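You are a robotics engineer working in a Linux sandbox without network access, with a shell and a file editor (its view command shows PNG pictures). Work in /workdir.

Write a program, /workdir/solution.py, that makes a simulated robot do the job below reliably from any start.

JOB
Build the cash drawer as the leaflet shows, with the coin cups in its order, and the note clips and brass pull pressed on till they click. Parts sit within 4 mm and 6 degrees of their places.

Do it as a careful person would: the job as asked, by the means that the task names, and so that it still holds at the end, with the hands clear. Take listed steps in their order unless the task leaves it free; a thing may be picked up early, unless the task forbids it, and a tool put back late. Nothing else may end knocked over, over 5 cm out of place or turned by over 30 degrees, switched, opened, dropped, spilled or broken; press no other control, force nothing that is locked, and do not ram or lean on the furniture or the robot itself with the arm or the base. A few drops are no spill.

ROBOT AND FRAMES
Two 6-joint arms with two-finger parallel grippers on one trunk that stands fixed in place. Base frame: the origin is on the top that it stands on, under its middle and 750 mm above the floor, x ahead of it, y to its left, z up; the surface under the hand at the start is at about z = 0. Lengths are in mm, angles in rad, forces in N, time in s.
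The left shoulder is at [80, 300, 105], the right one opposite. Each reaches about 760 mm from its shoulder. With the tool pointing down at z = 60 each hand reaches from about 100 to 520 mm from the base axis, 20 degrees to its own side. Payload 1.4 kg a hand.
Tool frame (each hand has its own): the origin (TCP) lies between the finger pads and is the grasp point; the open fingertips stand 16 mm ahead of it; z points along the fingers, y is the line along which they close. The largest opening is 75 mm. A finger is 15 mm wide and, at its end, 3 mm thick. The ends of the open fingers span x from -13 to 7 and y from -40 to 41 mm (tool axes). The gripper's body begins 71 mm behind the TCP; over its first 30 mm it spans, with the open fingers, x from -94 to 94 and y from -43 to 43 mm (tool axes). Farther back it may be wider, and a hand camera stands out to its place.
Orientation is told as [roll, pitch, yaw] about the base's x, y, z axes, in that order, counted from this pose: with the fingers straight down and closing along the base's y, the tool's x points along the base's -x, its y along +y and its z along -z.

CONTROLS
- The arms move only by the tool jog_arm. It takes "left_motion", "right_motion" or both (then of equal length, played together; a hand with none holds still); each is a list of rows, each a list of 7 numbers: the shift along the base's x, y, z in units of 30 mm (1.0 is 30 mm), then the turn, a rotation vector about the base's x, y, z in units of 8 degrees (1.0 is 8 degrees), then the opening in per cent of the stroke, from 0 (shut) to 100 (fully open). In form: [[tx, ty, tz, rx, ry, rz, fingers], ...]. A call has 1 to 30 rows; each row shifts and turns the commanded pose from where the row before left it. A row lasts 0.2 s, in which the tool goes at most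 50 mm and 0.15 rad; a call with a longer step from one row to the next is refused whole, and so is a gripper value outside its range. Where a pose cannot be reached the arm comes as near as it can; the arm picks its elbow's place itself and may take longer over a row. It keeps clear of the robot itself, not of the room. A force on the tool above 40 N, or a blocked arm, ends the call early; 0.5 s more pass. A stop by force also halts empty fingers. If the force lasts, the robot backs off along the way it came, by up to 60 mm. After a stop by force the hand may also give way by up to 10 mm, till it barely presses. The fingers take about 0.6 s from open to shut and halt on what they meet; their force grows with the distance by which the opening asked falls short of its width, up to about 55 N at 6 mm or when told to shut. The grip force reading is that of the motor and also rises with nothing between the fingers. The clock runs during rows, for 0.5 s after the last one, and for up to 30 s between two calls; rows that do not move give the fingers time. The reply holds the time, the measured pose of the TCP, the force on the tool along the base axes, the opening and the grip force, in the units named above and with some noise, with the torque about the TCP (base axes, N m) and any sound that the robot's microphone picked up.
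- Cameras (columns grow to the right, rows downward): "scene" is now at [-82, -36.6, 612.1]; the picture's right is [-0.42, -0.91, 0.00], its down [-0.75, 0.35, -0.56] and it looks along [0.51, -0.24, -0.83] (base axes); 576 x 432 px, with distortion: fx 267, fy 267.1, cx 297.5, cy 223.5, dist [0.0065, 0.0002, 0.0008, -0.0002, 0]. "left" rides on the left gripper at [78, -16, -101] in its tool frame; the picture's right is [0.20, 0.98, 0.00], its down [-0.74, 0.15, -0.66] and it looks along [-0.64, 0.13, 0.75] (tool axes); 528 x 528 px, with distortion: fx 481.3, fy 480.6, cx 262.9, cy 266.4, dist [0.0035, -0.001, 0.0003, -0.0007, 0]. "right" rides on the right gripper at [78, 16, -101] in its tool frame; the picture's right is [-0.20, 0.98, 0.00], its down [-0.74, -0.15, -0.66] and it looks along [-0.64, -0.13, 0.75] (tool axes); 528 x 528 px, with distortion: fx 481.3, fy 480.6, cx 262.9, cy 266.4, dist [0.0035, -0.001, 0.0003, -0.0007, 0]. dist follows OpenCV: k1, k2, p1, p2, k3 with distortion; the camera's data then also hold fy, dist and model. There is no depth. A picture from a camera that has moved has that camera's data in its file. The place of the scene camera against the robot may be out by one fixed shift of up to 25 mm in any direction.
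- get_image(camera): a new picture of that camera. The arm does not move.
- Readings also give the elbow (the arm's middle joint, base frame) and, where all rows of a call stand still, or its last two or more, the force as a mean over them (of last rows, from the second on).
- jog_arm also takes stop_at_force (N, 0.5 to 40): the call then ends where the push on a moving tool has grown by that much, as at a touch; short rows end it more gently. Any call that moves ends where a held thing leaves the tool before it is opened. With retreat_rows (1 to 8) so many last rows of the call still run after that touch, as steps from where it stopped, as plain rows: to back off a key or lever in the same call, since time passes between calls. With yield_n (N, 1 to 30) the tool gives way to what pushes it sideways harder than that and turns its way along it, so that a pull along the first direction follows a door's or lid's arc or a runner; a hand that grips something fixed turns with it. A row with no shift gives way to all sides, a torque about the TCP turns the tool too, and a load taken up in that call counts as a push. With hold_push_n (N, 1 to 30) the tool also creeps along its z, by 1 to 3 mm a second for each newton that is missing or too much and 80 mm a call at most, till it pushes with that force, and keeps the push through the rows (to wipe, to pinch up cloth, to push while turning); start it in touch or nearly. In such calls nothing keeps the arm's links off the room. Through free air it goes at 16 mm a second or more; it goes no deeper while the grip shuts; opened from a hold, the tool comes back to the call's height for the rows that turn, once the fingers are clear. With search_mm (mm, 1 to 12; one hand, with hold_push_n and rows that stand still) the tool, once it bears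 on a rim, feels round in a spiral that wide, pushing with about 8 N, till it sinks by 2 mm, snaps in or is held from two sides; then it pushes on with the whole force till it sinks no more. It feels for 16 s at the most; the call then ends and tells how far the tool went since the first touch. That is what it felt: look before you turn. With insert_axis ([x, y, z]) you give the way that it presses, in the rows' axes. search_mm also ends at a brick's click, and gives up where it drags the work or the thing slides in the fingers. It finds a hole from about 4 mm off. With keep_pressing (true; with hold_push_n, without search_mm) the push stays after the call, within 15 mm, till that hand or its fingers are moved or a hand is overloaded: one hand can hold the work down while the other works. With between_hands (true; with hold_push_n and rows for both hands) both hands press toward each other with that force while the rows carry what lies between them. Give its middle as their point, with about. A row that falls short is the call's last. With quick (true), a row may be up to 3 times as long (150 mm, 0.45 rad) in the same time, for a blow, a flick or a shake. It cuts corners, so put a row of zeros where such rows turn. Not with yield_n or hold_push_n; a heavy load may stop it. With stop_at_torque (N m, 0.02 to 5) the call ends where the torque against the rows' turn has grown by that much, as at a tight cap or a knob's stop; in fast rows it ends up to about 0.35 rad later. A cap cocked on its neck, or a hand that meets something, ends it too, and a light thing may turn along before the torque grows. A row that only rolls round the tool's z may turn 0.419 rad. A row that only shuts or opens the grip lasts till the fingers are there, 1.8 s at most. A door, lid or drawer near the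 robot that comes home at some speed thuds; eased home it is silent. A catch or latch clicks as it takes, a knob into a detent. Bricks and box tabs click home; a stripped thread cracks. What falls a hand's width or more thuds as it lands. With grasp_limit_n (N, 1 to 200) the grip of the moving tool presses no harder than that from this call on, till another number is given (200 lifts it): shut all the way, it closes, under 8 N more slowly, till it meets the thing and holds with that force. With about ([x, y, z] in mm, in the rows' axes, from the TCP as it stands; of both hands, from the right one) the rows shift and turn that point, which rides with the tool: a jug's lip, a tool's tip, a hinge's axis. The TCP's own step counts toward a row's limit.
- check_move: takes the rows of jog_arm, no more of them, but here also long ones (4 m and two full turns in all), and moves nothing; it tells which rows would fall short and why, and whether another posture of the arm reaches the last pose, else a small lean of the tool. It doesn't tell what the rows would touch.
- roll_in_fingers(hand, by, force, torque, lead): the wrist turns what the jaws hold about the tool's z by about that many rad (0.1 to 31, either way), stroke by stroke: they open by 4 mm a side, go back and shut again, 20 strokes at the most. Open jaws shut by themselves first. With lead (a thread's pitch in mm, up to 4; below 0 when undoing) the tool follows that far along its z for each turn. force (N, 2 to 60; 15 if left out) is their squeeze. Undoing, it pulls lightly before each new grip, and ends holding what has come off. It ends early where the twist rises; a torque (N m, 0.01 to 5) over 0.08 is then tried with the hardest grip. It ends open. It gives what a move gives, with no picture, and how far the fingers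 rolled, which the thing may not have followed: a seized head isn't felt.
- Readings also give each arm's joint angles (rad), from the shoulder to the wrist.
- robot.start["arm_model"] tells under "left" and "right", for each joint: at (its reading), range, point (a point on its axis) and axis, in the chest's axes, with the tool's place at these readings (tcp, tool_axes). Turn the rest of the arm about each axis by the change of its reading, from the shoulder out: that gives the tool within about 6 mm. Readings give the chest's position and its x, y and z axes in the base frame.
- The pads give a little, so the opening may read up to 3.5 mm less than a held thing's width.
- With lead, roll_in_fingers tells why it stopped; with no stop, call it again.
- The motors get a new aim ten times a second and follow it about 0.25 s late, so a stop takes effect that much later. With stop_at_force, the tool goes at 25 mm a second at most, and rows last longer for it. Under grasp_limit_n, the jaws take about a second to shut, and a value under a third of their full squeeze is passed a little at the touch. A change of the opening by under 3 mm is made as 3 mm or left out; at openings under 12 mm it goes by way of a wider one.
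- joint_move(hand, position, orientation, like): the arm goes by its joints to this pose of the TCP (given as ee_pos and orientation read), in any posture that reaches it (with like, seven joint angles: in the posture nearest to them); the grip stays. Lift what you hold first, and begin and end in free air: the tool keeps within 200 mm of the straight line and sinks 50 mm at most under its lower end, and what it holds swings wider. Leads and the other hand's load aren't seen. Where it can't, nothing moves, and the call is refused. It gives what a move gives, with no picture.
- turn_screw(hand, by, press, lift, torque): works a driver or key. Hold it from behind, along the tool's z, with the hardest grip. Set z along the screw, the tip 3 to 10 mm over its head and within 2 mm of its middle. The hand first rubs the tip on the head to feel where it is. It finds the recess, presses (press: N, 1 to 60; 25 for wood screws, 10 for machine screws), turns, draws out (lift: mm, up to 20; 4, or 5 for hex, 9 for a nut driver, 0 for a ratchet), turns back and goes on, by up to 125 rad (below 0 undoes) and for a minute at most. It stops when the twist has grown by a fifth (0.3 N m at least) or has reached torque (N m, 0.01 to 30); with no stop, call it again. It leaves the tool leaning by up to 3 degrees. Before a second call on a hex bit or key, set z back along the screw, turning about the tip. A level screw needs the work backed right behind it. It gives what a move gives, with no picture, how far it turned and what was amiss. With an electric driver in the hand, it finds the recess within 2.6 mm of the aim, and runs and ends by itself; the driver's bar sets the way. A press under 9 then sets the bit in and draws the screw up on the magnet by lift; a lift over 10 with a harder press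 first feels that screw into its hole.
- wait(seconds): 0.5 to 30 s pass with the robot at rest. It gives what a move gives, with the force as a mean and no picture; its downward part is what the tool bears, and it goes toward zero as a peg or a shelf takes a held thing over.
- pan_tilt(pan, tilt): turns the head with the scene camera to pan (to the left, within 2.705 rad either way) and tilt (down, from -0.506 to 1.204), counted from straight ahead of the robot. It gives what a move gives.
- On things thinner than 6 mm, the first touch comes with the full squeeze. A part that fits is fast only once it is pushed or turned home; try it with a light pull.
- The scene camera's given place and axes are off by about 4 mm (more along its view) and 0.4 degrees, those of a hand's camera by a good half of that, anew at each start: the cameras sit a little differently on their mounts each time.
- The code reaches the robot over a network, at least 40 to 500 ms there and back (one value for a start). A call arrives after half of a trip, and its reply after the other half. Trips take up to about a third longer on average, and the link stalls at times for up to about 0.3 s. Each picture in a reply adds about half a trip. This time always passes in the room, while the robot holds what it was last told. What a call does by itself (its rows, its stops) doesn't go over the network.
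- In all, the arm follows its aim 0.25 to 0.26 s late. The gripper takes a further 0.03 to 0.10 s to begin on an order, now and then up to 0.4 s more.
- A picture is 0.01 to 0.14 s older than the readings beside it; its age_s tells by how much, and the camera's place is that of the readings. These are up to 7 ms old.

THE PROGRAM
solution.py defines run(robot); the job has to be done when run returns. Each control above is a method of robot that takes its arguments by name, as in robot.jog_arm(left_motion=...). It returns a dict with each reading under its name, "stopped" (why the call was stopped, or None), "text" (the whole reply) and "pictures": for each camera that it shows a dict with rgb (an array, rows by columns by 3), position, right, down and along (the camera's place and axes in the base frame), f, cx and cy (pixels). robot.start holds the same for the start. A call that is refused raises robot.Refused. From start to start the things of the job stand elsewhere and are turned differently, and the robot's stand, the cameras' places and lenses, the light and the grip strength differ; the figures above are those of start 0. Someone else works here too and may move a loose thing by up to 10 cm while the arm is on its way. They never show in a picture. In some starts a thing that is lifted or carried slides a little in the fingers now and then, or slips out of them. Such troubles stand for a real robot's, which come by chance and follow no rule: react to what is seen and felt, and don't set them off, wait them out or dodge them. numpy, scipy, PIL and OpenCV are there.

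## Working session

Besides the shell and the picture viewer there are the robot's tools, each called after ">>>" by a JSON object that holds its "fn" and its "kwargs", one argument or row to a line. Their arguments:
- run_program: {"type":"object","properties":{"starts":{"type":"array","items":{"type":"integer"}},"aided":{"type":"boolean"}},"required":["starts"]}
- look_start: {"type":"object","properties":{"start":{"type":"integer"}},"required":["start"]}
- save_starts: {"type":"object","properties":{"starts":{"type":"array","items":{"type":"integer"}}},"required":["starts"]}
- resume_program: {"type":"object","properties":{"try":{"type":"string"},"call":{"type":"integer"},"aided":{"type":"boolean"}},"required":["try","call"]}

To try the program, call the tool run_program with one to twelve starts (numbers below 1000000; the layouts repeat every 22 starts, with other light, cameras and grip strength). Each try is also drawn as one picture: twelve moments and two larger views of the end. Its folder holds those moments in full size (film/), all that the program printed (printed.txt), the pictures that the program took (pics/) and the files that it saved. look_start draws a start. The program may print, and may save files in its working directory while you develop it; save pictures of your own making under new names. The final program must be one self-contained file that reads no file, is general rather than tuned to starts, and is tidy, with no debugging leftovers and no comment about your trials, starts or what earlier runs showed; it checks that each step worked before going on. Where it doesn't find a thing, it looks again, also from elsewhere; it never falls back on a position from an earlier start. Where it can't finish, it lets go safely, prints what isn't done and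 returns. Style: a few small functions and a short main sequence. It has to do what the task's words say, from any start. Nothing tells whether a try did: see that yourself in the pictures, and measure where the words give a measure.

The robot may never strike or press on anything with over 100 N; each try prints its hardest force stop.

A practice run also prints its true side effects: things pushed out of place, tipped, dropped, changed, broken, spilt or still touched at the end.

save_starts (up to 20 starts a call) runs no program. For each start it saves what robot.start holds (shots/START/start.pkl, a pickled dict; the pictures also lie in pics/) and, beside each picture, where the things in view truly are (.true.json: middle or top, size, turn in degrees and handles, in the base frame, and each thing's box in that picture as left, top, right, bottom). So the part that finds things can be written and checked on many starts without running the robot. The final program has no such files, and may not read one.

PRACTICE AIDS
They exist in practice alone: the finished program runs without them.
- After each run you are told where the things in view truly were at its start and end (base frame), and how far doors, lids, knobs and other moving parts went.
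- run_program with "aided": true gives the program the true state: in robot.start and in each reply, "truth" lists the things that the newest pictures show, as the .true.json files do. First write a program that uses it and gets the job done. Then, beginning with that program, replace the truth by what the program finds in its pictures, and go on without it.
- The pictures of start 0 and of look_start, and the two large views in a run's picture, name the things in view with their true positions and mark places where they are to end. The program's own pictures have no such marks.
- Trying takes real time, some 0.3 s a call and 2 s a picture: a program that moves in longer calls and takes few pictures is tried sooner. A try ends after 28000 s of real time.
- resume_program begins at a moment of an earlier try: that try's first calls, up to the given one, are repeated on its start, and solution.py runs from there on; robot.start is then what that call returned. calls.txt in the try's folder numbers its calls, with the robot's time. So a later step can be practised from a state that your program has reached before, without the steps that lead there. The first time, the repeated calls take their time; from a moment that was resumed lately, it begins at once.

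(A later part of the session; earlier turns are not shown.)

```bash
cd /workdir; cat src/a_geometry.py src/b_parts.py
```

```text
"""Builds the cash drawer of the leaflet with two arms.

Every thing is a solid model whose edges are matched to the camera pictures. One Kalman filter
holds the places of all things, the cameras and the errors of the arms. Lengths are in mm.
"""
import copy
import itertools
import re
from contextlib import suppress
from functools import lru_cache
from types import SimpleNamespace

import cv2
import numpy as np
from scipy.optimize import linear_sum_assignment
from scipy.spatial import ConvexHull
from scipy.spatial.transform import Rotation


class Trouble(Exception):
    """A step did not work."""


class Lost(Trouble):
    """A part is nowhere to be seen."""


class Stopped(Trouble):
    """The robot ended a move early."""


# ---------------------------------------------------------------- poses and solids

def pose(x=0, y=0, z=0, roll=0, pitch=0, yaw=0):
    """A 4x4 pose from a place and angles in degrees."""
    T = np.eye(4)
    T[:3, :3] = Rotation.from_euler('xyz', [roll, pitch, yaw], degrees=True).as_matrix()
    T[:3, 3] = x, y, z
    return T


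def from_twist(twist):
    """Poses from shifts and rotation vectors."""
    twist = np.array(twist, float)
    T = np.broadcast_to(np.eye(4), twist.shape[:-1] + (4, 4)).copy()
    T[..., :3, :3] = Rotation.from_rotvec(twist[..., 3:]).as_matrix()
    T[..., :3, 3] = twist[..., :3]
    return T


def to_twist(T):
    return np.r_[T[:3, 3], Rotation.from_matrix(T[:3, :3]).as_rotvec()]


def inv(T):
    return np.linalg.inv(T)


def turn_between(T, other):
    """The angle between two poses, in degrees."""
    return np.degrees(norm(to_twist(inv(T) @ other)[3:]))


def apply(T, points):
    return np.asarray(points, float) @ np.swapaxes(T[..., :3, :3], -1, -2) + T[..., None, :3, 3]


def skew(v):
    return np.cross(np.eye(3), v)


def adjoint(T):
    R = T[:3, :3]
    return np.block([[R, skew(T[:3, 3]) @ R], [np.zeros((3, 3)), R]])


def norm(v):
    return np.linalg.norm(v, axis=-1)


def box(x0, x1, y0, y1, z0, z1):
    return np.array(list(itertools.product((x0, x1), (y0, y1), (z0, z1))), float)


def rod(a, b, radius, sides=8):
    a, b = np.array(a, float), np.array(b, float)
    u, v = np.linalg.svd([b - a])[2][1:]
    turn = np.arange(sides)[:, None] * 2 * np.pi / sides
    ring = radius * (u * np.cos(turn) + v * np.sin(turn))
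    return np.r_[a + ring, b + ring]


def mirrored(*solids):
    return [np.array(solid) * [1, side, 1] for solid in solids for side in (1, -1)]


class Shape:
    """A union of convex solids, with flat marks drawn on it."""

    def __init__(self, solids, marks=()):
        self.solids = [np.array(corners, float) for corners in solids]
        self.planes, edges = [], []
        for corners in self.solids:
            planes = ConvexHull(corners).equations
            planes = planes[np.unique(planes.round(3) + 0.0, axis=0, return_index=True)[1]]
            on = (np.abs(corners @ planes[:, :3].T + planes[:, 3]) < 0.02).astype(int)
            self.planes.append(planes)
            edges += list(corners[np.argwhere(np.triu(on @ on.T, 1) >= 2)])
        self.solid_edges = len(edges)
        for mark in marks:
            edges += list(np.stack([mark, np.roll(mark, 1, axis=0)], axis=1))
        self.edges = np.array(edges, float)
        self.corners = np.vstack(self.solids)
        self.middle = (self.corners.min(0) + self.corners.max(0)) / 2
        self.radius = norm(self.corners - self.middle).max()
        self.skins = {}

    def edge_pieces(self, step):
        """Middles and half-lengths of pieces of the edges, and the edge that each is on."""
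        start, run = self.edges[:, 0], self.edges[:, 1] - self.edges[:, 0]
        count = np.maximum(1, np.round(norm(run) / step)).astype(int)
        edge = np.repeat(np.arange(len(count)), count)
        share = (np.concatenate([np.arange(n) for n in count]) + 0.5) / count[edge]
        return start[edge] + run[edge] * share[:, None], (run / count[:, None])[edge] / 2, edge

    def gap(self, points, far=30.0):
        """Distance of points from the shape, negative inside it and at most `far`."""
        gaps = np.full(points.shape[:-1], far)
        near = (np.abs(points - self.middle) < np.ptp(self.corners, axis=0) / 2 + far).all(-1)
        if near.any():
            gaps[near] = np.min([(planes[:, :3] @ points[near].T + planes[:, 3:]).max(0) for planes in self.planes], 0)
        return np.minimum(gaps, far)

    def skin(self, step):
        """Points all over the surface, about a step apart."""
        if step not in self.skins:
            points = [self.corners]
            for corners in self.solids:
                for a, b, c in corners[ConvexHull(corners).simplices]:
                    n = int(max(norm([a - b, b - c, c - a])) / step * 1.5) + 1
                    i, j = np.nonzero(np.add.outer(np.arange(n + 1), np.arange(n + 1)) <= n)
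                    points.append(a + np.outer(i / n, b - a) + np.outer(j / n, c - a))
            points = np.vstack(points)
            self.skins[step] = points[np.unique(np.floor(points / step), axis=0, return_index=True)[1]]
        return self.skins[step]


# ---------------------------------------------------------------- the things of the job
# In each thing's own frame x points to the drawer's back, y to its left and z up.

def case_shape():
    def tail(z, x, neck, wide):
        return [[-103.5, 141 + s * neck, z] for s in (1, -1)] + [[x, 141 + s * wide, z] for s in (1, -1)]
    return Shape([box(-103.5, 111.5, -140, 140, 0, 8)] + mirrored(
        box(-103.5, 111.5, 140, 147, 0, 60), box(-103.5, -45.8, 135, 140, 8, 60),
        box(-39.2, 86.65, 135, 140, 8, 60), box(99.35, 111.5, 135, 140, 8, 60),
        tail(0, -111.5, 4, 6) + tail(56, -111.5, 4, 6), tail(56, -111.5, 4, 6) + tail(60, -108.4, 2.4, 4.4)))


def rack_shape():
    teeth = (-112, -94), (-86, -56), (-48, -18), (-10, 21), (35, 70), (90, 112.5)
    return Shape([box(-112, 112.5, -94, 94, 0, 6)] + mirrored(*(box(*tooth, 71, 85, 6, 16.8) for tooth in teeth)))


def back_shape():
    holes = [box(-3.15, 3.15, y - 3.15, y + 3.15, 26, 26)[[0, 2, 6, 4]] for y in (-92, 0, 92)]
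    return Shape([box(-2.1, 6, -139, 139, -26, 26), box(-6, -2.1, -42.7, 42.7, -26, 26)]
                 + mirrored(box(-6, -2.1, 49.3, 139, -26, 26)), holes)


def slab(axis, half, *outline):
    """A prism from an outline in the upright plane along x (axis 0) or y (axis 1)."""
    return [[(u, v, z), (v, u, z)][axis] for u, z in outline for v in (half, -half)]


def rail_shape():
    middle = slab(1, 3, (-42.5, -0.5), (42.5, -0.5), (42.5, 14), (41, 17), (-41, 17), (-42.5, 14))
    return Shape([box(-3, 3, -139, 139, -17, -0.5), middle]
                 + mirrored(slab(1, 3, (49.5, -0.5), (139, -0.5), (139, 17), (51, 17), (49.5, 14))))


def divider_shape():
    return Shape([slab(0, 3, (-96.5, -5.7), (-39.55, -5.7), (-39.55, -20), (-41.05, -23), (-96.5, -23)),
                  slab(0, 3, (96.5, -5.7), (-32.45, -5.7), (-32.45, -20), (-30.95, -23), (96.5, -23)),
                  box(-96.5, 96.5, -3, 3, -5.7, 11), slab(0, 3, (-28, 11), (96.5, 11), (96.5, 23), (-12, 23))])


def front_shape():
    sockets = [box(9, 9, y - 4.5, y + 4.5, -35, 19)[[0, 1, 3, 2]] for y in (-141, 141)]
    keyhole = rod([-9, 0, 0], [-10, 0, 0], 9, 12)[:12]
    return Shape([box(-9, 9, -158, 158, -35, 30)] + mirrored(box(-9, 9, 25.7, 158, 30, 35)), sockets + [keyhole])


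def cup_shape():
    def ring(a, b, cut, z):
        half = np.array([[a, b - cut, z], [a - cut, b, z], [cut - a, b, z], [-a, b - cut, z]])
        return np.r_[half, half * [-1, -1, 1]]
    rings = [ring(28, 21, 3, 30), ring(26, 19, 2, 30), ring(26.7, 19, 3, 0), ring(24.7, 17, 2, 0)]
    walls = [np.vstack([r[[i - 1, i]] for r in rings]) for i in range(8)]
    return Shape(walls + [np.r_[rings[3], ring(24.7, 17, 2, 2)], box(25, 28, -14.2, 14.2, 30, 54)])


def clip_shape():
    head = np.r_[box(-6.5, 6.5, -12, 12, 1.5, 17.1), box(-5.6, 5.6, -12.9, 12.9, 1.5, 17.1), box(-5.6, 5.6, -12, 12, 0.6, 18)]
    peg = np.r_[box(-2.9, 2.9, -2.9, 2.9, -7.3, 0.6), box(-1.5, 1.5, -1.5, 1.5, -10.4, -10.4)[::2]]
    wire = [-6.5, 9.1, 8.2], [-21.1, 9.1, 7.3], [-81.7, 9.1, -46.1]
    return Shape([head, peg, rod([-81.7, -12.8, -46.1], [-81.7, 12.8, -46.1], 3.9, 12)]
                 + mirrored(rod(*wire[:2], 0.8, 4), rod(*wire[1:], 0.8, 4)))


def pull_shape():
    return Shape([box(-11.6, 11.6, -25, 25, 0, 2.2), box(9.2, 11.6, -25, 25, -16.3, 0),
                  box(-11.6, -9.2, -25, 25, -14.1, 0), box(-24, -9.2, -25, 25, -16.3, -14.1)])


def leaflet_shape():
    cells = [box(0, 0, y, y + 102, z, z + 89) for y in (-204, -102, 0, 102) for z in (96, 185)]
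    cells += [box(0, 0, y, y + 204, 7, 96) for y in (-204, 0)]
    return Shape([apply(LEAFLET_FACE, box(0, 2, -213.5, 213.5, 0, 304))], [apply(LEAFLET_FACE, c[[0, 1, 3, 2]]) for c in cells])


@lru_cache(maxsize=None)
def finger_shape(opening, grow=0.0):
    def section(z, x0, x1, inner, outer):
        return [[x, opening / 2 + y, z] for x in (x0 - grow, x1 + grow) for y in (inner - grow / 4, outer + grow)]
    cuts = [section(15.5 + grow, -5, 5.6, 0, 2.6), section(-14.5, -26, 6, 0, 7.2),
            section(-36, -50, 6.2, 1.2, 16), section(-51, -95, 6.3, 2, 21.5), section(-70, -95, 6.3, 2, 24)]
    slider = box(-95, 10, -opening / 2 - 25, opening / 2 + 25, -80, -65)
    return Shape(mirrored(*(a + b for a, b in zip(cuts, cuts[1:]))) + [slider])


def grasps(place, width, tilts, shifts=(0,), back=0, cost=0.0, uses=('pick', 'take', 'fit'), squeeze=200):
    """Grasps that close along the y of `place` and come down its z, tilted about y, shifted along x and drawn back.

    uses: whether they serve to pick the part up, to take it from the other hand and to fit it; squeeze: the most force, in N.
    """
    return [SimpleNamespace(pose=place @ pose(shift, pitch=tilt) @ pose(z=back, yaw=flip) @ TOOL_DOWN, width=width,
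                            cost=cost + abs(shift) / 30, uses=uses, squeeze=squeeze)
            for tilt in tilts for shift in shifts for flip in (0, 180)]


def side_grasps(places, width, depth, shifts=(0,), cost=0.0, squeeze=200):
    """Grasps for a part that has fallen over, with the fingertips going `depth` past each place."""
    backs = {tilt: 15.5 + (5.6 * abs(np.sin(np.radians(tilt))) - depth) / np.cos(np.radians(tilt)) for tilt in range(-30, 31, 15)}
    return [grasp for place in places for tilt, back in backs.items()
            for grasp in grasps(place, width, [tilt], shifts, back, cost, ['pick'], squeeze)]


def flat_grasps(place, width, depth, shifts):
    """Grasps on both edges of a fallen board: deep ones where it lies hollow, else shallow or askew."""
    sides = both_sides(place)
    askew = [side @ pose(z=-width / 120 * abs(roll), roll=roll) for side in sides for roll in (17, -17)]
    return (side_grasps(sides, width, depth + 7, shifts) + side_grasps(sides, width, depth, shifts, 3)
            + side_grasps(askew, width, depth, shifts, 12))


def passing_grasps(place, width, shifts):
    """Grasps on a board's faces that leave its middle free for the other hand."""
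    return grasps(place, width, range(-40, 41, 20), shifts, cost=2, uses=('pick', 'take'))


def face_grasps(place, width, shifts):
    """Grasps on a board's faces near its middle, and shallow ones for when something stands close by."""
    return grasps(place, width, LEANS, shifts) + grasps(place @ pose(z=13), width, (-16, 0, 16), cost=12)


def both_sides(place):
    return [place @ side for side in ON_SIDES]


class Kind:
    """A sort of thing.

    rests: the ways it can lie on the table, the upright one first; propped: ways it may lie on something.
    entry: the height over its place at which it first meets the drawer; slack: the x at which it has most room there, and farther in.
    lumps: the solids that bear its colour, if not all; stride: how far apart to feel for its way in.
    """

    def __init__(self, shape, weight=0.0, holds=(), rests=(), entry=0, propped=(), lumps=(), slack=(0, 0), stride=2.1, clicks=False):
        self.shape, self.weight, self.grasps = shape, weight, holds
        for number, grasp in enumerate(holds):
            grasp.number = number
        self.entry, self.slack, self.stride, self.clicks = entry, slack, stride, clicks
        self.rests, self.propped = [pose(z=-apply(rest, shape.corners)[:, 2].min()) @ rest for rest in rests], list(propped)
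        self.lumps = [shape.solids[k] for k in lumps] or [shape.corners]
        self.topples = np.ptp(shape.corners, axis=0).min() < 8
        self.painted = Shape([shape.solids[k] for k in lumps] or shape.solids)


TOOL_DOWN = pose(pitch=180)
LEAFLET_FACE = pose(pitch=30)
LEANS = range(-24, 25, 8)
UPRIGHT, ON_SIDES, ON_ENDS = [pose()], [pose(roll=90), pose(roll=-90)], [pose(pitch=90), pose(pitch=-90)]
JIG = Kind(Shape([box(112.8, 127.8, -69.5, 69.5, 0, 11.5), box(-119.5, -104.5, -69.5, 69.5, 0, 5.4)]
                 + mirrored(box(-68.3, 68.3, 148.1, 163.1, 0, 11.5))))
CASE = Kind(case_shape())
RACK = Kind(rack_shape())
HOLDER = Kind(Shape([box(-7, 7, -70, 70, 0, 51), box(-58, -42, -134.5, -79.5, 0, 30)]))
LEAFLET = Kind(leaflet_shape())
BACK = Kind(back_shape(), 1.1,
            face_grasps(pose(z=12, yaw=90), 12, (-20, 0, 20)) + passing_grasps(pose(z=12, yaw=90), 12, (-62, 62))
            + flat_grasps(pose(yaw=90), 52, 4, (-70, -25, 25, 70)), UPRIGHT + ON_ENDS, 52)
RAIL = Kind(rail_shape(), 0.35,
            face_grasps(pose(z=6, yaw=90), 6, (-20, 0, 20)) + passing_grasps(pose(z=6, yaw=90), 6, (-68, 68))
            + flat_grasps(pose(yaw=90), 34, 2.3, (-75, -25, 25, 75)), UPRIGHT + ON_ENDS, 52)
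DIVIDER = Kind(divider_shape(), 0.3,
               face_grasps(pose(-16, z=10), 6, (0, 8)) + passing_grasps(pose(z=12), 6, (35, 65)) + passing_grasps(pose(z=2), 6, [-65])
               + flat_grasps(pose(), 46, 2.3, (0, 30, 60)) + flat_grasps(pose(z=-6), 34, 2.3, [-60]),
               UPRIGHT + ON_SIDES, 52, slack=(0.5, 2.5))
FRONT = Kind(front_shape(), 2.7,
             face_grasps(pose(z=16, yaw=90), 18, (-15, 0, 15)) + passing_grasps(pose(z=16, yaw=90), 18, (-45, 45))
             + flat_grasps(pose(z=-2.5, yaw=90), 65, 6, (-15, 15)), UPRIGHT + ON_ENDS, 54, slack=(-1.3, -0.6), stride=0.9)
CUP = Kind(cup_shape(), 0.15,
           grasps(pose(26.5, z=52, yaw=90), 3, LEANS) + grasps(pose(26.5, z=52, yaw=90), 3, (-48, -36, 36, 48), cost=2, uses=['pick'])
           + grasps(pose(z=26), 43, range(-45, 46, 15), cost=4, uses=['pick'], squeeze=20)
           + side_grasps(both_sides(pose(z=12, pitch=90)), 55, 0, squeeze=20)
           + side_grasps([pose(z=12, pitch=pitch) for pitch in (90, 180, -90)], 40, 2, squeeze=20),
           UPRIGHT + ON_SIDES + ON_ENDS + [pose(pitch=204)], 68, slack=(0.3, -0.6))
CLIP = Kind(clip_shape(), 0.15,
            grasps(pose(z=19), 25.6, range(-40, 33, 8)) + side_grasps(both_sides(pose(-81.7, 0, -46.1, pitch=-41)), 7.8, 7)
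            + side_grasps([pose(-81.7, 0, -46.1, pitch=-25.7)], 25.6, 2)
            + side_grasps([pose(-81.7, 0, -46.1, pitch=-219)], 25.6, 2, (0, 3.5)),
            [pose(pitch=25.7)] + ON_SIDES + [pose(pitch=219)], 10.4, [pose(z=50)], lumps=(0, 2), slack=(1.2, 1.2), clicks=True)
PULL = Kind(pull_shape(), 0.4,
            grasps(pose(z=5, yaw=90), 23.2, range(-40, 41, 8), (-12, 0, 12)) + grasps(pose(-5, z=4), 50, LEANS, cost=2)
            + side_grasps([pose(-8, z=-5, pitch=180), pose(z=-3, pitch=-90)], 50, 6) + side_grasps(both_sides(pose(z=-3, pitch=90)), 23.2, -16),
            UPRIGHT + ON_ENDS[:1] + [pose(pitch=180), pose(pitch=-53)] + ON_SIDES, 21.3, [pose(z=32)], clicks=True)

HAND = Shape([box(-95, 12, -44, 44, -101, -71), rod([-44, 0, -101], [-44, 0, -190], 40), box(68, 104, -34, 34, -128, -92),
              box(-10, 68, -24, 24, -145, -105)])
DRAWER = Shape([box(-140, 128, -165, 165, 0, 76)])
STAND = Shape([rod([0, 0, 0], [0, 0, 25], 55), rod([0, 0, 0], [-135, 0, 560], 30)] + mirrored(box(22, 98, 196, 404, 0, 45)))
BENCHES = Shape([box(158, 600, 62, 1200, 70, 101), box(240, 600, 62, 1200, 0, 190),
                 box(100, 155, 420, 1200, 0, 44), box(62, 155, 390, 1200, 0, 18)])
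```

```bash
cd /workdir; cat src/c_arm.py
```

```text
# ---------------------------------------------------------------- the filter

class Filter:
    """Kalman filter over small corrections to all poses and calibrations."""

    SIZE = 192

    def __init__(self):
        self.x, self.cov, self.used = np.zeros(self.SIZE), np.zeros((self.SIZE, self.SIZE)), 0

    def add(self, sigma):
        slots = slice(self.used, self.used + len(sigma))
        self.used = slots.stop
        self.reset(slots, np.diag(np.square(sigma)))
        return slots

    def reset(self, slots, cov):
        self.x[slots] = self.cov[slots] = self.cov[:, slots] = 0
        self.cov[slots, slots] = cov

    def observe(self, slope, error, sigma):
        """Takes in that a quantity, which depends on the state by `slope`, is `error` more than was thought."""
        link = self.cov @ slope
        gain = link / (slope @ link + sigma ** 2)
        self.x, self.cov = self.x + gain * error, self.cov - np.outer(gain, link)

    def fade(self, slots, keep, sigma):
        """Lets a passing error forget its past."""
        self.x[slots] *= keep
        self.cov[slots] *= keep
        self.cov[:, slots] *= keep
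        self.cov[slots, slots] += np.eye(slots.stop - slots.start) * sigma ** 2 * (1 - keep ** 2)


def spread(sigma, about=np.eye(4)):
    """Covariance of a pose from doubts (mm, degrees) along the axes of a frame that rides on it."""
    A = adjoint(about) * np.r_[sigma[:3], np.radians(sigma[3:])]
    return A @ A.T


class Node:
    """An estimated pose, in the world or on a parent."""

    def __init__(self, kalman):
        self.kalman, self.slots = kalman, kalman.add(np.zeros(6))
        self.base, self.parent = np.eye(4), None

    def put(self, local, cov, parent=None):
        self.base, self.parent = local, parent
        self.kalman.reset(self.slots, cov)
        return self

    def doubt(self, cov):
        self.kalman.cov[self.slots, self.slots] += cov

    @property
    def local(self):
        return self.base @ from_twist(self.kalman.x[self.slots])

    @property
    def pose(self):
        return self.parent.pose @ self.local if self.parent else self.local

    def jacobian(self):
        J = adjoint(inv(self.local)) @ self.parent.jacobian() if self.parent else np.zeros((6, Filter.SIZE))
        J[:, self.slots] += np.eye(6)
        return J


# ---------------------------------------------------------------- the arms

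JOINTS = [0, 1, 3, 4, 5, 6]
STIFFNESS = np.array([80, 80, 80, 10, 10, 10]) * 1000.0
PLAY = 0.0025
ORIGIN = SimpleNamespace(pose=np.eye(4))


def picture_pose(picture):
    u, _, v = np.linalg.svd(np.array([picture[key] for key in ('right', 'down', 'along')], float).T)
    T = pose(*picture['position'])
    T[:3, :3] = u @ v
    return T


class Arm:
    """Kinematics, calibration and motion of one arm. `q` is read, `command` is what was asked."""

    def __init__(self, robot, side, kalman):
        self.robot, self.side, self.kalman = robot, side, kalman
        model, chest = robot.start['arm_model'][side], np.array(robot.start['chest position'])
        self.home, self.limits, axes, points = (np.array(model[key])[JOINTS] for key in ('at', 'range', 'axis', 'point'))
        self.limits += np.outer([0.012] * 5 + [0.035], [1, -1])  # the robot shifts an aim that is at a joint's end
        self.limits[2, 0] = 0.45  # a straighter elbow loses control of the reach
        self.axes, self.points = axes / norm(axes)[:, None], points + chest
        self.column = Shape([rod(self.points[0] * [1, 1, 0], self.points[0] * [1, 1, 0] + [0, 0, 415], 55)])
        self.screws = np.zeros((6, 4, 4))
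        for screw, axis, point in zip(self.screws, self.axes, self.points):
            screw[:3] = np.c_[skew(axis), np.cross(point, axis)]
        self.tool = pose(*(model['tcp'] + chest))
        self.tool[:3, :3] = Rotation.from_matrix(np.transpose(model['tool_axes'])).as_matrix()
        self.usual = np.array([0, 0.3, 1.5, 1.25, 1.57, 0])
        self.shift, self.offset, self.scale, self.play = (kalman.add(np.zeros(n)) for n in (3, 6, 6, 6))
        self.forget()
        self.lags, self.sense = np.array([[0] * 6, [4, 14, 11, 11, 11, 10], [-5, -20, -16, -11, -11, -11]]) / 1000, np.zeros(6, int)
        self.q, self.load, self.grasp, self.other, self.clicked = self.home, None, None, None, False
        self.read(robot.start)
        self.command, self.grip, self.squeeze = self.q, min(100, self.width / 0.75), 200
        self.mount = inv(self.forward(self.q, raw=True)) @ picture_pose(robot.start['pictures'][side])
        self.camera = Node(kalman).put(self.mount, spread([1.5, 1.5, 2, 0.25, 0.25, 0.25]), self)

    def forget(self):
        """Starts the calibration afresh: the joints may be out by degrees, yet the tool by millimetres only."""
        link = np.eye(21)
        link[:3, 3:9] = -self.rates(self.usual, raw=True)[1][:3]
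        link *= [7, 7, 6, 0.02, 0.02, 0.03, 0.06, 0.05, 0.05, 0.004, 0.012, 0.008, 0.008, 0.004, 0.004] + [PLAY] * 6
        self.kalman.reset(slice(self.shift.start, self.play.stop), link @ link.T)

    def chain(self, q, raw=False):
        """Tool poses, joint axes and points on them; with the calibration unless raw."""
        x = self.kalman.x * (not raw)
        turn = q + x[self.offset] + x[self.play] + x[self.scale] * (q - self.usual) - self.home
        T, axes, points = pose(*x[self.shift]), [], []
        for j, screw in enumerate(self.screws):
            angle = turn[..., j, None, None]
            T = T @ (np.eye(4) + np.sin(angle) * screw + (1 - np.cos(angle)) * (screw @ screw))
            axes.append(T[..., :3, :3] @ self.axes[j])
            points.append(T[..., :3, :3] @ self.points[j] + T[..., :3, 3])
        return T @ self.tool, np.stack(axes, -2), np.stack(points, -2)

    def forward(self, q, raw=False):
        return self.chain(q, raw)[0]

    def rates(self, q, raw=False):
        """Tool poses, and the tool's speed and spin for each joint."""
        T, axes, points = self.chain(q, raw)
        return T, np.concatenate([np.cross(axes, T[..., None, :3, 3] - points), axes], -1).swapaxes(-1, -2)

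    @property
    def pose(self):
        return self.forward(self.q)

    def jacobian(self):
        T, rates = self.rates(self.q)
        J = np.zeros((6, Filter.SIZE))
        J[:3, self.shift] = np.eye(3)
        J[:, self.offset] = J[:, self.play] = rates
        J[:, self.scale] = rates * (self.q - self.usual)
        return np.kron(np.eye(2), T[:3, :3].T) @ J

    def first_guess(self, T):
        q = np.broadcast_to(self.usual, T.shape[:-2] + (6,)).copy()
        wrist = T[..., :3, 3] - 165 * T[..., :3, 2] - self.points[0]
        q[..., 0] = np.arctan2(wrist[..., 1], wrist[..., 0]) * self.axes[0, 2]
        R = inv(self.forward(q)) @ T
        twist = np.arctan2(R[..., 1, 0] - R[..., 0, 1], R[..., 0, 0] + R[..., 1, 1])
        q[..., 5] = twist * (self.axes[5] @ self.tool[:3, 2])
        return q

    def solve(self, T, q=None, margin=0.025, lever=200, raw=False):
        """Joint angles nearest to tool poses, and the miss in mm; a radian counts as `lever` mm."""
        q = self.first_guess(T) if q is None else np.broadcast_to(q, T.shape[:-2] + (6,))
        low, high = self.limits[:, 0] + margin, self.limits[:, 1] - margin
        for _ in range(16):
            now, J = self.rates(q, raw)
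            turn = np.cross(now[..., :3, :3], T[..., :3, :3], axis=-2).sum(-1) / 2
            error = np.concatenate([T[..., :3, 3] - now[..., :3, 3], turn * lever], -1)[..., None]
            J[..., 3:, :] *= lever
            free = np.ones(q.shape, bool)
            for _ in range(2):
                A = (J * free[..., None, :]).swapaxes(-1, -2)
                step = np.linalg.solve(A @ A.swapaxes(-1, -2) + np.eye(6) * lever ** 2 / 400, A @ error)[..., 0]
                free &= ~((q >= high) & (step > 0) | (q <= low) & (step < 0))
            q = np.clip(q + step / np.maximum(1, np.abs(step).max(-1, keepdims=True) / 0.45), low, high)
            if np.abs(step).max() < 1e-4:
                break
        miss = self.forward(q, raw) - T
        return q, np.sqrt((miss[..., :3, 3] ** 2).sum(-1) + (miss[..., :3, :3] ** 2).sum((-1, -2)) * lever ** 2 / 2)

    def read(self, reply):
        told = pose(*reply[self.side + '_ee_pos'], *np.degrees(reply[self.side + '_orientation'])) @ TOOL_DOWN
        q = self.solve(told, np.array(reply[self.side + '_joint angles'])[JOINTS], margin=-0.2, raw=True)[0]
        self.kalman.fade(self.play, np.exp(-np.abs(q - self.q).sum() / 1.2), PLAY)
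        self.q, self.width = q, reply[self.side + '_grip_width']
        self.force = np.array(reply[self.side + '_wrist_force'])

    def send(self, commands, **options):
        """Plays joint commands as rows, rounded as the robot rounds them, and listens for what clicks home or pops out."""
        for first in range(0, len(commands), 30):
            batch = np.clip(commands[first:first + 30], *self.limits.T)
            T = self.forward(np.vstack([self.command, batch]), raw=True)
            turns = Rotation.from_matrix(T[1:, :3, :3] @ T[:-1, :3, :3].swapaxes(1, 2)).as_rotvec(degrees=True)
            shifts, turns = np.diff(T[:, :3, 3].round(1), axis=0), np.diff(turns.cumsum(0).round(2), axis=0, prepend=0)
            rows = np.c_[shifts / 30, turns / 8, np.full(len(batch), self.grip)]
            try:
                reply = self.robot.jog_arm(**{self.side + '_motion': rows.tolist()}, **options)
            except self.robot.Refused as refusal:
                raise Trouble(f'a move was refused: {refusal}') from refusal
            self.read(reply)
            self.other.read(reply)
            self.command = self.q + self.lag(self.sense) if 'out of reach' in reply['text'] else batch[-1]
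            for sound in re.findall('click|snap|pop', reply['text']):
                self.clicked = sound != 'pop'
            if reply['stopped']:
                self.command = self.q
                raise Stopped(f'the {self.side} arm was stopped: {reply["stopped"]}')
            if self.load and not self.grips():
                raise Trouble('it slipped out of the fingers')

    def anchor(self, q):
        """Goes by the joints to angles close by, after which the robot's aim is known exactly."""
        T = self.forward(q, raw=True)
        turn = Rotation.from_matrix((T @ inv(TOOL_DOWN))[:3, :3]).as_euler('xyz')
        with suppress(self.robot.Refused):
            self.read(self.robot.joint_move(hand=self.side, position=T[:3, 3].tolist(), orientation=turn.tolist(),
                                            like=np.insert(q, 2, 0).tolist()))
            self.command = q

    def grips(self):
        """Whether the opening is that of the last grasp."""
        return max(1, self.grasp.width - 4) < self.width < self.grasp.width + 2

    def follow(self, way, speed=40, force=np.zeros(3), still=1, free=False):
        """Moves through joint angles, at most `speed` mm a row, leading each joint by its lag.

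        A move that is `free` of all touch has to arrive, and teaches the lags.
        """
        way = np.vstack([self.q, way])
        way = way[np.r_[True, norm(np.diff(way, axis=0))[:-1] > 0.002, True]]
        way = np.delete(way, -2, 0) if len(way) > 2 and norm(way[-1] - way[-2]) < 0.002 else way
        T = self.forward(way)
        steps = np.diff(way, axis=0)
        rows = np.maximum(norm(np.diff(T[:, :3, 3], axis=0)) / speed, norm(steps) / min(0.1, speed / 300))
        clock = np.r_[0, np.cumsum(rows + 1e-9)]
        count = int(clock[-1]) + 2
        share = np.arange(1, count + 1) / count
        ease = min(1.0, 2.5 / count) / (2 * np.pi)
        times = (share - ease * np.sin(2 * np.pi * share)) * clock[-1]
        path = np.array([np.interp(times, clock, angles) for angles in way.T]).T
        commands, force = [], force + [0, 0, self.load.kind.weight if self.load else 0]
        for q, step in zip(path, steps[np.clip(np.searchsorted(clock, times) - 1, 0, len(steps) - 1)]):
            self.sense = np.sign(step).astype(int) * (np.ptp(way, axis=0) > 0.002)
            commands.append(q + self.lag(self.sense) + self.rates(q)[1][:3].T @ force / STIFFNESS)
        self.send(self.evened(commands + commands[-1:] * still))
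        if free:
            miss = way[-1] - self.q
            if np.abs(miss).max() > 0.08:
                raise Trouble(f'the {self.side} arm was held back')
            self.lags[self.sense, range(6)] += 0.2 * np.clip(miss, -0.012, 0.012) * (steps[-3:].sum(0) * self.sense > 0.005)

    def push(self, force=0):
        """Bears down with a force from where the tool is; with none, it eases off."""
        self.follow([self.q], force=np.array([0, 0, -force]), still=2)

    def lag(self, sense):
        """How far each joint trails its command when it turns this way."""
        return self.lags[sense, range(6)]

    def evened(self, commands):
        """Halves steps that are too long for a row."""
        path = np.vstack([self.command, commands])
        while True:
            T = self.forward(path, raw=True)
            shifts, turns = norm(np.diff(T[:, :3, 3], axis=0)), np.linalg.norm(np.diff(T[:, :3, :3], axis=0), axis=(1, 2)) / np.sqrt(2)
            k = np.nonzero((shifts > 48) | (turns > 0.14) | (norm(np.diff(path, axis=0)) > 0.3))[0]
            if not len(k):
                return path[1:]
            path = np.insert(path, k + 1, (path[k] + path[k + 1]) / 2, axis=0)

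    def line(self, T, speed=20, **options):
        """Moves the tool straight to a pose, or as near as the joints allow."""
        start = self.pose
        shift, turn = T[:3, 3] - start[:3, 3], to_twist(inv(start) @ T)[3:]
        share = np.linspace(0, 1, int(max(norm(shift) / 12, norm(turn) / 0.1)) + 2)[1:, None]
        poses = start @ from_twist(share * np.r_[0, 0, 0, turn])
        poses[:, :3, 3] += share * shift
        self.follow(self.solve(poses, self.q, margin=0.012, lever=100)[0], speed, **options)

    def settle(self, T, within=1.5, tries=3):
        """Nudges the joints till the tool reads as at the pose."""
        goal = self.solve(T, self.q, margin=0.012, lever=100)[0]
        for _ in range(tries):
            error = np.clip(goal - self.q, -0.04, 0.04)
            if norm(self.rates(self.q)[1] @ error * [1, 1, 0.6, 100, 100, 100]) < within:
                return
            sense = np.sign(error).astype(int) * (np.abs(error) > 0.002)
            lead = np.where(sense == self.sense, np.clip(self.command - self.q, -0.04, 0.04), self.lag(sense))
            command = np.where(sense, self.q + 0.8 * error + lead, self.command)
            self.sense = np.where(sense, sense, self.sense)
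            self.send(self.evened([(self.command + command) / 2, command]))

    def open(self, width, squeeze=200):
        """Sets the opening in mm and the limit of the grip's force, and waits for the fingers."""
        options = {} if squeeze == self.squeeze else {'grasp_limit_n': squeeze}
        self.grip, self.squeeze = float(np.clip(width / 0.75, 0, 100)), squeeze
        self.send([self.command] * 3, **options)

    def links(self, q):
        """Shoulder, elbow, the forearm's end and the wrist. The calibration shifts the hand, but not the shoulder."""
        return self.chain(q)[2][..., 1:5, :] - np.outer([1, 0.5, 0, 0], self.kalman.x[self.shift])

    def solids(self):
        """The arm as it stands, as (node, shape) pairs."""
        joints = self.links(self.q)
        rods = [rod(a - (b - a) * 30 / norm(b - a), b + (b - a) * 30 / norm(b - a), 45) for a, b in zip(joints, joints[1:])]
        foot = rod(self.points[0] * [1, 1, 0], self.points[0] + [0, 0, 80], 55)
        return [(ORIGIN, Shape(rods + [foot])), (self, HAND), (self, finger_shape(round(self.width), 1.5))]
```

```bash
cd /workdir; cat src/h_handling.py
```

```text
# ---------------------------------------------------------------- handling

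PECKS = np.array([[np.cos(a), np.sin(a)] for a in np.arange(6) * np.pi / 3])
PECKS = np.r_[PECKS, PECKS[:, ::-1] * 1.75, [[0, 2.8], [0, -2.8], [2.1, 0], [-2.1, 0]]]
SEAT = 5  # a part that is blocked no higher than this is on its seat


def hold(arm, part, grasp):
    """Makes the part ride in the hand, square between the pads."""
    error = to_twist(inv(arm.pose) @ part.pose @ grasp.pose) * [1, 0, 1, 0, 1, 0]
    local = from_twist(error) @ inv(grasp.pose)
    part.put(local, spread([1.5, 0.3, 1.5, 0.7, 1.5, 0.5], inv(local)), arm)
    arm.load, part.sure, part.clicked = part, False, False


def stand_off(world, arm, tool, least):
    """A tool pose drawn back at least so far, and till the fingers can open wide."""
    poses = tool @ np.array([pose(z=-least - more) for more in range(0, 51, 10)])
    q = arm.solve(poses, lever=60)[0]
    return poses[np.min([world.room(arm, q, opening) for opening in (35, 55, 75)], 0).clip(max=4).argmax()]


def come_over(world, arm, part, tool):
    """Brings the hand to just short of a pose on the part, and makes sure that the part is still there."""
    world.travel(arm, arm.solve(stand_off(world, arm, part.pose @ tool, 55), lever=60)[0])
    for _ in range(3):
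        before = part.pose @ tool
        if not sees(world, world.snap(arm), part):
            raise Trouble('it is not where it was')
        if norm(to_twist(inv(before) @ part.pose @ tool) * [1, 1, 1, 60, 60, 60]) < 6:
            break
        arm.line(stand_off(world, arm, part.pose @ tool, 50))
    arm.line(stand_off(world, arm, part.pose @ tool, 30), 10, free=True)
    if not sees(world, world.snap(arm), part):
        raise Trouble('it is not where it was')


def grab(world, arm, part, grasp, skew=SKEWS[0]):
    """Shuts a hand on the part. The grasp stays on the part's list of failed ones till the caller strikes it off."""
    tool = grasp.pose @ skew
    part.failed.append((arm, grasp))
    come_over(world, arm, part, tool)
    arm.open(grasp.width + PLAY_ROOM)
    arm.settle(stand_off(world, arm, part.pose @ tool, 30), 2.5)
    arm.line(part.pose @ tool, 10, free=True)
    arm.settle(part.pose @ tool)
    if norm((inv(part.pose @ tool) @ arm.pose)[:3, 3]) > 5:
        raise Trouble('the hand does not get to it')
    arm.open(0, grasp.squeeze)
    arm.grasp = grasp
    if not arm.grips():
        raise Trouble(f'the fingers shut to {arm.width} mm')
    hold(arm, part, grasp)


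def pick(world, part, leg):
    """Takes the part and lifts it, right out of the drawer if it is in there. If it slides to the fingertips, it is put back."""
    arm, off, place = leg.arm, astray(world, part).mean(0), part.pose
    grab(world, arm, part, leg.grasp, leg.skew)
    arm.line(pose(z=max(28, (part.kind.entry + 10 - off[2]) * (norm(off[:2]) < 10))) @ arm.pose, 10, free=True)
    look_at_load(world, arm)
    if (part.local @ leg.grasp.pose)[2, 3] > 16:
        lower(world, arm, place)
        raise Trouble('it slid in the fingers')
    part.failed.pop()


def pass_over(world, giver, wanted):
    """Hands the load to the other arm, in the cheapest grasp that it can reach; `wanted` holds what each will cost later."""
    part = giver.load
    costs = passing_costs(part.kind)[giver.grasp.number] + wanted
    for grasp in sorted(itertools.compress(part.kind.grasps, costs < np.inf), key=lambda grasp: costs[grasp.number]):
        angles = meeting(world, giver, inv(part.local), grasp)
        if angles is not None:
            world.travel(giver, angles)
            grab(world, giver.other, part, grasp)
            release(world, giver)
            look_at_load(world, giver.other)
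            return part.failed.pop()
    raise Trouble('the hands cannot meet')


def release(world, arm, force=0, back=60):
    """Opens the hand, while it bears down with a force, and backs it away."""
    arm.load = None
    arm.push(force)
    arm.open(arm.width + PLAY_ROOM)
    arm.line(stand_off(world, arm, arm.pose, back), 12, free=True)
    arm.open(75)


def look_at_load(world, arm):
    """Measures how the held part lies in the fingers. That it has slid or swung is believed only if that clearly fits better."""
    part, view, kalman = arm.load, world.snap(arm), world.kalman
    world.orient(view)
    x, cov, best = kalman.x, kalman.cov, None
    for slide, twist in (0.3, 0.1), (4, 0.1), (10, 6):
        kalman.x, kalman.cov = x, cov.copy()
        part.doubt(spread([slide, 0, slide, twist, slide, twist], inv(part.local)))
        share, weight = fit(view, [part])[part]
        if best is None or share > best.share + 0.025 and weight > 8:
            best = SimpleNamespace(share=share, weight=weight, state=(kalman.x, kalman.cov))
        if best.weight < 8 or slide > 1 and best.share > 0.7:
            break
    kalman.x, kalman.cov = best.state
    if best.share < 0.5 and best.weight > 8:
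        raise Trouble('it does not show in the hand')


def lower(world, arm, place):
    """Lowers the held part onto a place just under it, lets go and looks at it."""
    part = arm.load
    arm.line(pose(z=-7) @ place @ inv(part.local), 5)
    error = to_twist(part.pose @ inv(place) @ pose(*place[:2, 3]))
    part.lay(pose(*error[:2], yaw=np.degrees(error[5])) @ pose(*-place[:2, 3]) @ place, [3, 3, 0.3, 0.3, 0.3, 3])
    release(world, arm)
    part.sure, part.failed = sees(world, world.snap(arm), part), []


def set_down(world, arm, place):
    world.travel(arm, arm.solve(pose(z=25) @ place @ inv(arm.load.local), lever=60)[0])
    look_at_load(world, arm)
    lower(world, arm, place)


def aim(world, part, x, y, z, roll=0):
    """The tool pose that holds the part so far off its place."""
    return world.case.pose @ part.goal @ pose(x, y, z, roll) @ inv(part.local)


def astray(world, part):
    """How far the part's corners are off their places, along the case's axes."""
    return apply(inv(world.case.pose) @ part.pose, part.shape.corners) - apply(part.goal, part.shape.corners)


def offset(world, part):
    """How far the part is off its place: across on average, and upward at its highest corner."""
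    off = astray(world, part)
    return np.r_[off[:, :2].mean(0), off[:, 2].max()]


def step_down(world, arm, spot, depth=9):
    """Tries to lower the held part, level, by a step. Boards swing easily, so they are watched all the way."""
    part, before = arm.load, offset(world, arm.load)
    arm.line(aim(world, part, *spot - 0.6 * np.clip(before[:2] - spot, -1.5, 1.5), before[2] - depth), 3)
    if part in world.boards or offset(world, part)[2] > before[2] - depth + 4:
        look_at_load(world, arm)
    return offset(world, part)


def peck(world, arm, spot, height):
    """Lifts the held part off what blocks it at a height, and lowers it again at another spot."""
    over = aim(world, arm.load, *spot, height + 2.5)
    arm.line(over, 3)
    arm.settle(over, 0.7)
    return step_down(world, arm, spot, offset(world, arm.load)[2] - height + 7)


def downhill(world, part):
    """A step towards the lower side of a part that is held up at the other."""
    return np.clip((inv(world.case.pose) @ part.pose)[:2, 2] * np.ptp(part.shape.corners, axis=0)[:2] / 2, -3, 3)


def has_swung(arm):
    return turn_between(inv(arm.grasp.pose), arm.load.local) > 16


def work_in(world, arm, until=-np.inf):
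    """Lowers the held part, and feels about for the way on wherever it is blocked. Returns the height reached."""
    part, shift = arm.load, np.zeros(2)
    height = offset(world, part)[2]
    while height > until:
        way = np.array([part.kind.slack[int(height < part.kind.entry - 8)], 0])
        off, shift = step_down(world, arm, way + shift), shift * 0.6
        if off[2] > height - 3:
            pecks = PECKS * part.kind.stride
            height, pecks = off[2], list(pecks[np.argsort(norm(pecks - downhill(world, part)))])
            off = step_down(world, arm, off[:2], 11) if height > SEAT else off
            while off[2] > height - 3:
                if off[2] < SEAT or not pecks or has_swung(arm):
                    return off[2]
                off = peck(world, arm, way + shift + pecks.pop(0), height)
            shift = off[:2] - way
        height = off[2]
    return height


def wedge_in(world, arm):
    """Dips one bottom edge of a held cup beside its neighbour, if it has one, and shoves that aside with it."""
    part = arm.load
    side = sum(np.sign(gap) for gap in [cup.goal[1, 3] - part.goal[1, 3] for cup in world.cups if cup.fitted] if abs(gap) < 45)
    if not side or work_in(world, arm, 52) > 52:
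        return
    for roll in 12, 8:
        steps = (-4, 42, roll), (-4, 29, roll), (4, 29, roll), (-1, 19, 0)
        tools = np.array([aim(world, part, CUP.slack[1], side * y, z, -side * lean) for y, z, lean in steps])
        q, miss = arm.solve(tools, arm.q)
        if miss.max() < 1 and world.room(arm, q, but=[part]).min() > 2:
            for tool in tools:
                arm.line(tool, 3)
            return


def press(arm):
    """Presses down ever harder, till something clicks."""
    with suppress(Stopped):
        for force in range(8, 41, 4):
            if not arm.clicked:
                arm.push(force)


def line_up(world, arm):
    """Holds the part just over its way in."""
    part = arm.load
    for height in 20, 8:
        arm.line(aim(world, part, part.kind.slack[0], 0, part.kind.entry + height), 4, free=True)
        look_at_load(world, arm)
    arm.settle(aim(world, part, part.kind.slack[0], 0, part.kind.entry + 7), 1.0)


def fit_in(world, arm):
    """Works the held part into its place in the case, lets go and looks at it.

    A board that has swung in the fingers, but is well inside its slots, is left to slide down by itself.
    """
    part, arm.clicked = arm.load, False
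    world.travel(arm, arm.solve(aim(world, part, 0, 0, part.kind.entry + 28), lever=60)[0])
    for last_try in False, False, True:
        line_up(world, arm)
        if part.kind is CUP:
            wedge_in(world, arm)
        height = work_in(world, arm)
        inside = height < SEAT or has_swung(arm) and part in world.boards and height < part.kind.entry - 10
        if inside and norm(offset(world, part)[:2]) < 6:
            break
        if last_try or has_swung(arm):
            raise Trouble('it does not go in')
    if part.kind.clicks:
        press(arm)
    world.case.doubt(spread([0.6, 0.6, 0, 0, 0, 0.2]))
    part.put(part.goal, spread([3, 3, max(1, height / 2), 0.5, 0.5, 0.5]), world.case)
    release(world, arm, 9 * part.kind.clicks)
    part.clicked = arm.clicked
    part.sure = sees(world, world.snap(arm), part) and is_seated(world, part)


def is_seated(world, part):
    """Whether the part is seen at its place; heights are seen less well than the rest."""
    return norm(astray(world, part) * [1, 1, 0.7]).max() < 4 + 2 * part.clicked


def put_away(world, arm):
    """Lifts what a hand holds clear of the drawer and sets it down: on the table, else across the case's walls."""
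    part = arm.load
    places, held = list(free_places(world, part, 60)), skewed(arm.grasp, inv(part.local @ arm.grasp.pose))
    costs = [spot_costs(world, part, place, [held])[world.arms.index(arm), 0] for place in places]
    if part.kind in (BACK, RAIL, FRONT):
        places.append(world.case.pose @ pose(-0.25 * part.goal[0, 3], 0, part.kind.entry) @ part.goal)
        costs.append(99)
    if min(costs, default=np.inf) == np.inf:
        raise Trouble('there is no room to put it down')
    arm.line(pose(z=np.clip(80 - apply(part.pose, part.shape.corners)[:, 2].min(), 0, 75)) @ arm.pose, 6)
    set_down(world, arm, places[np.argmin(costs)])


def recover(world, part):
    """Frees the hands after a mishap, an empty one first."""
    for arm in sorted(world.arms, key=lambda arm: arm.load is not None):
        if arm.load:
            with suppress(Trouble):
                arm.push()
                put_away(world, arm)
        if arm.load:
            arm.load.lay(arm.load.pose, [10, 10, 10, 5, 5, 5])
        if arm.load or not world.is_parked(arm):
            with suppress(Trouble):
                release(world, arm, back=50 * (arm.pose[2, 3] < 100 or arm.other.load is not None))
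    part.sure = False
```

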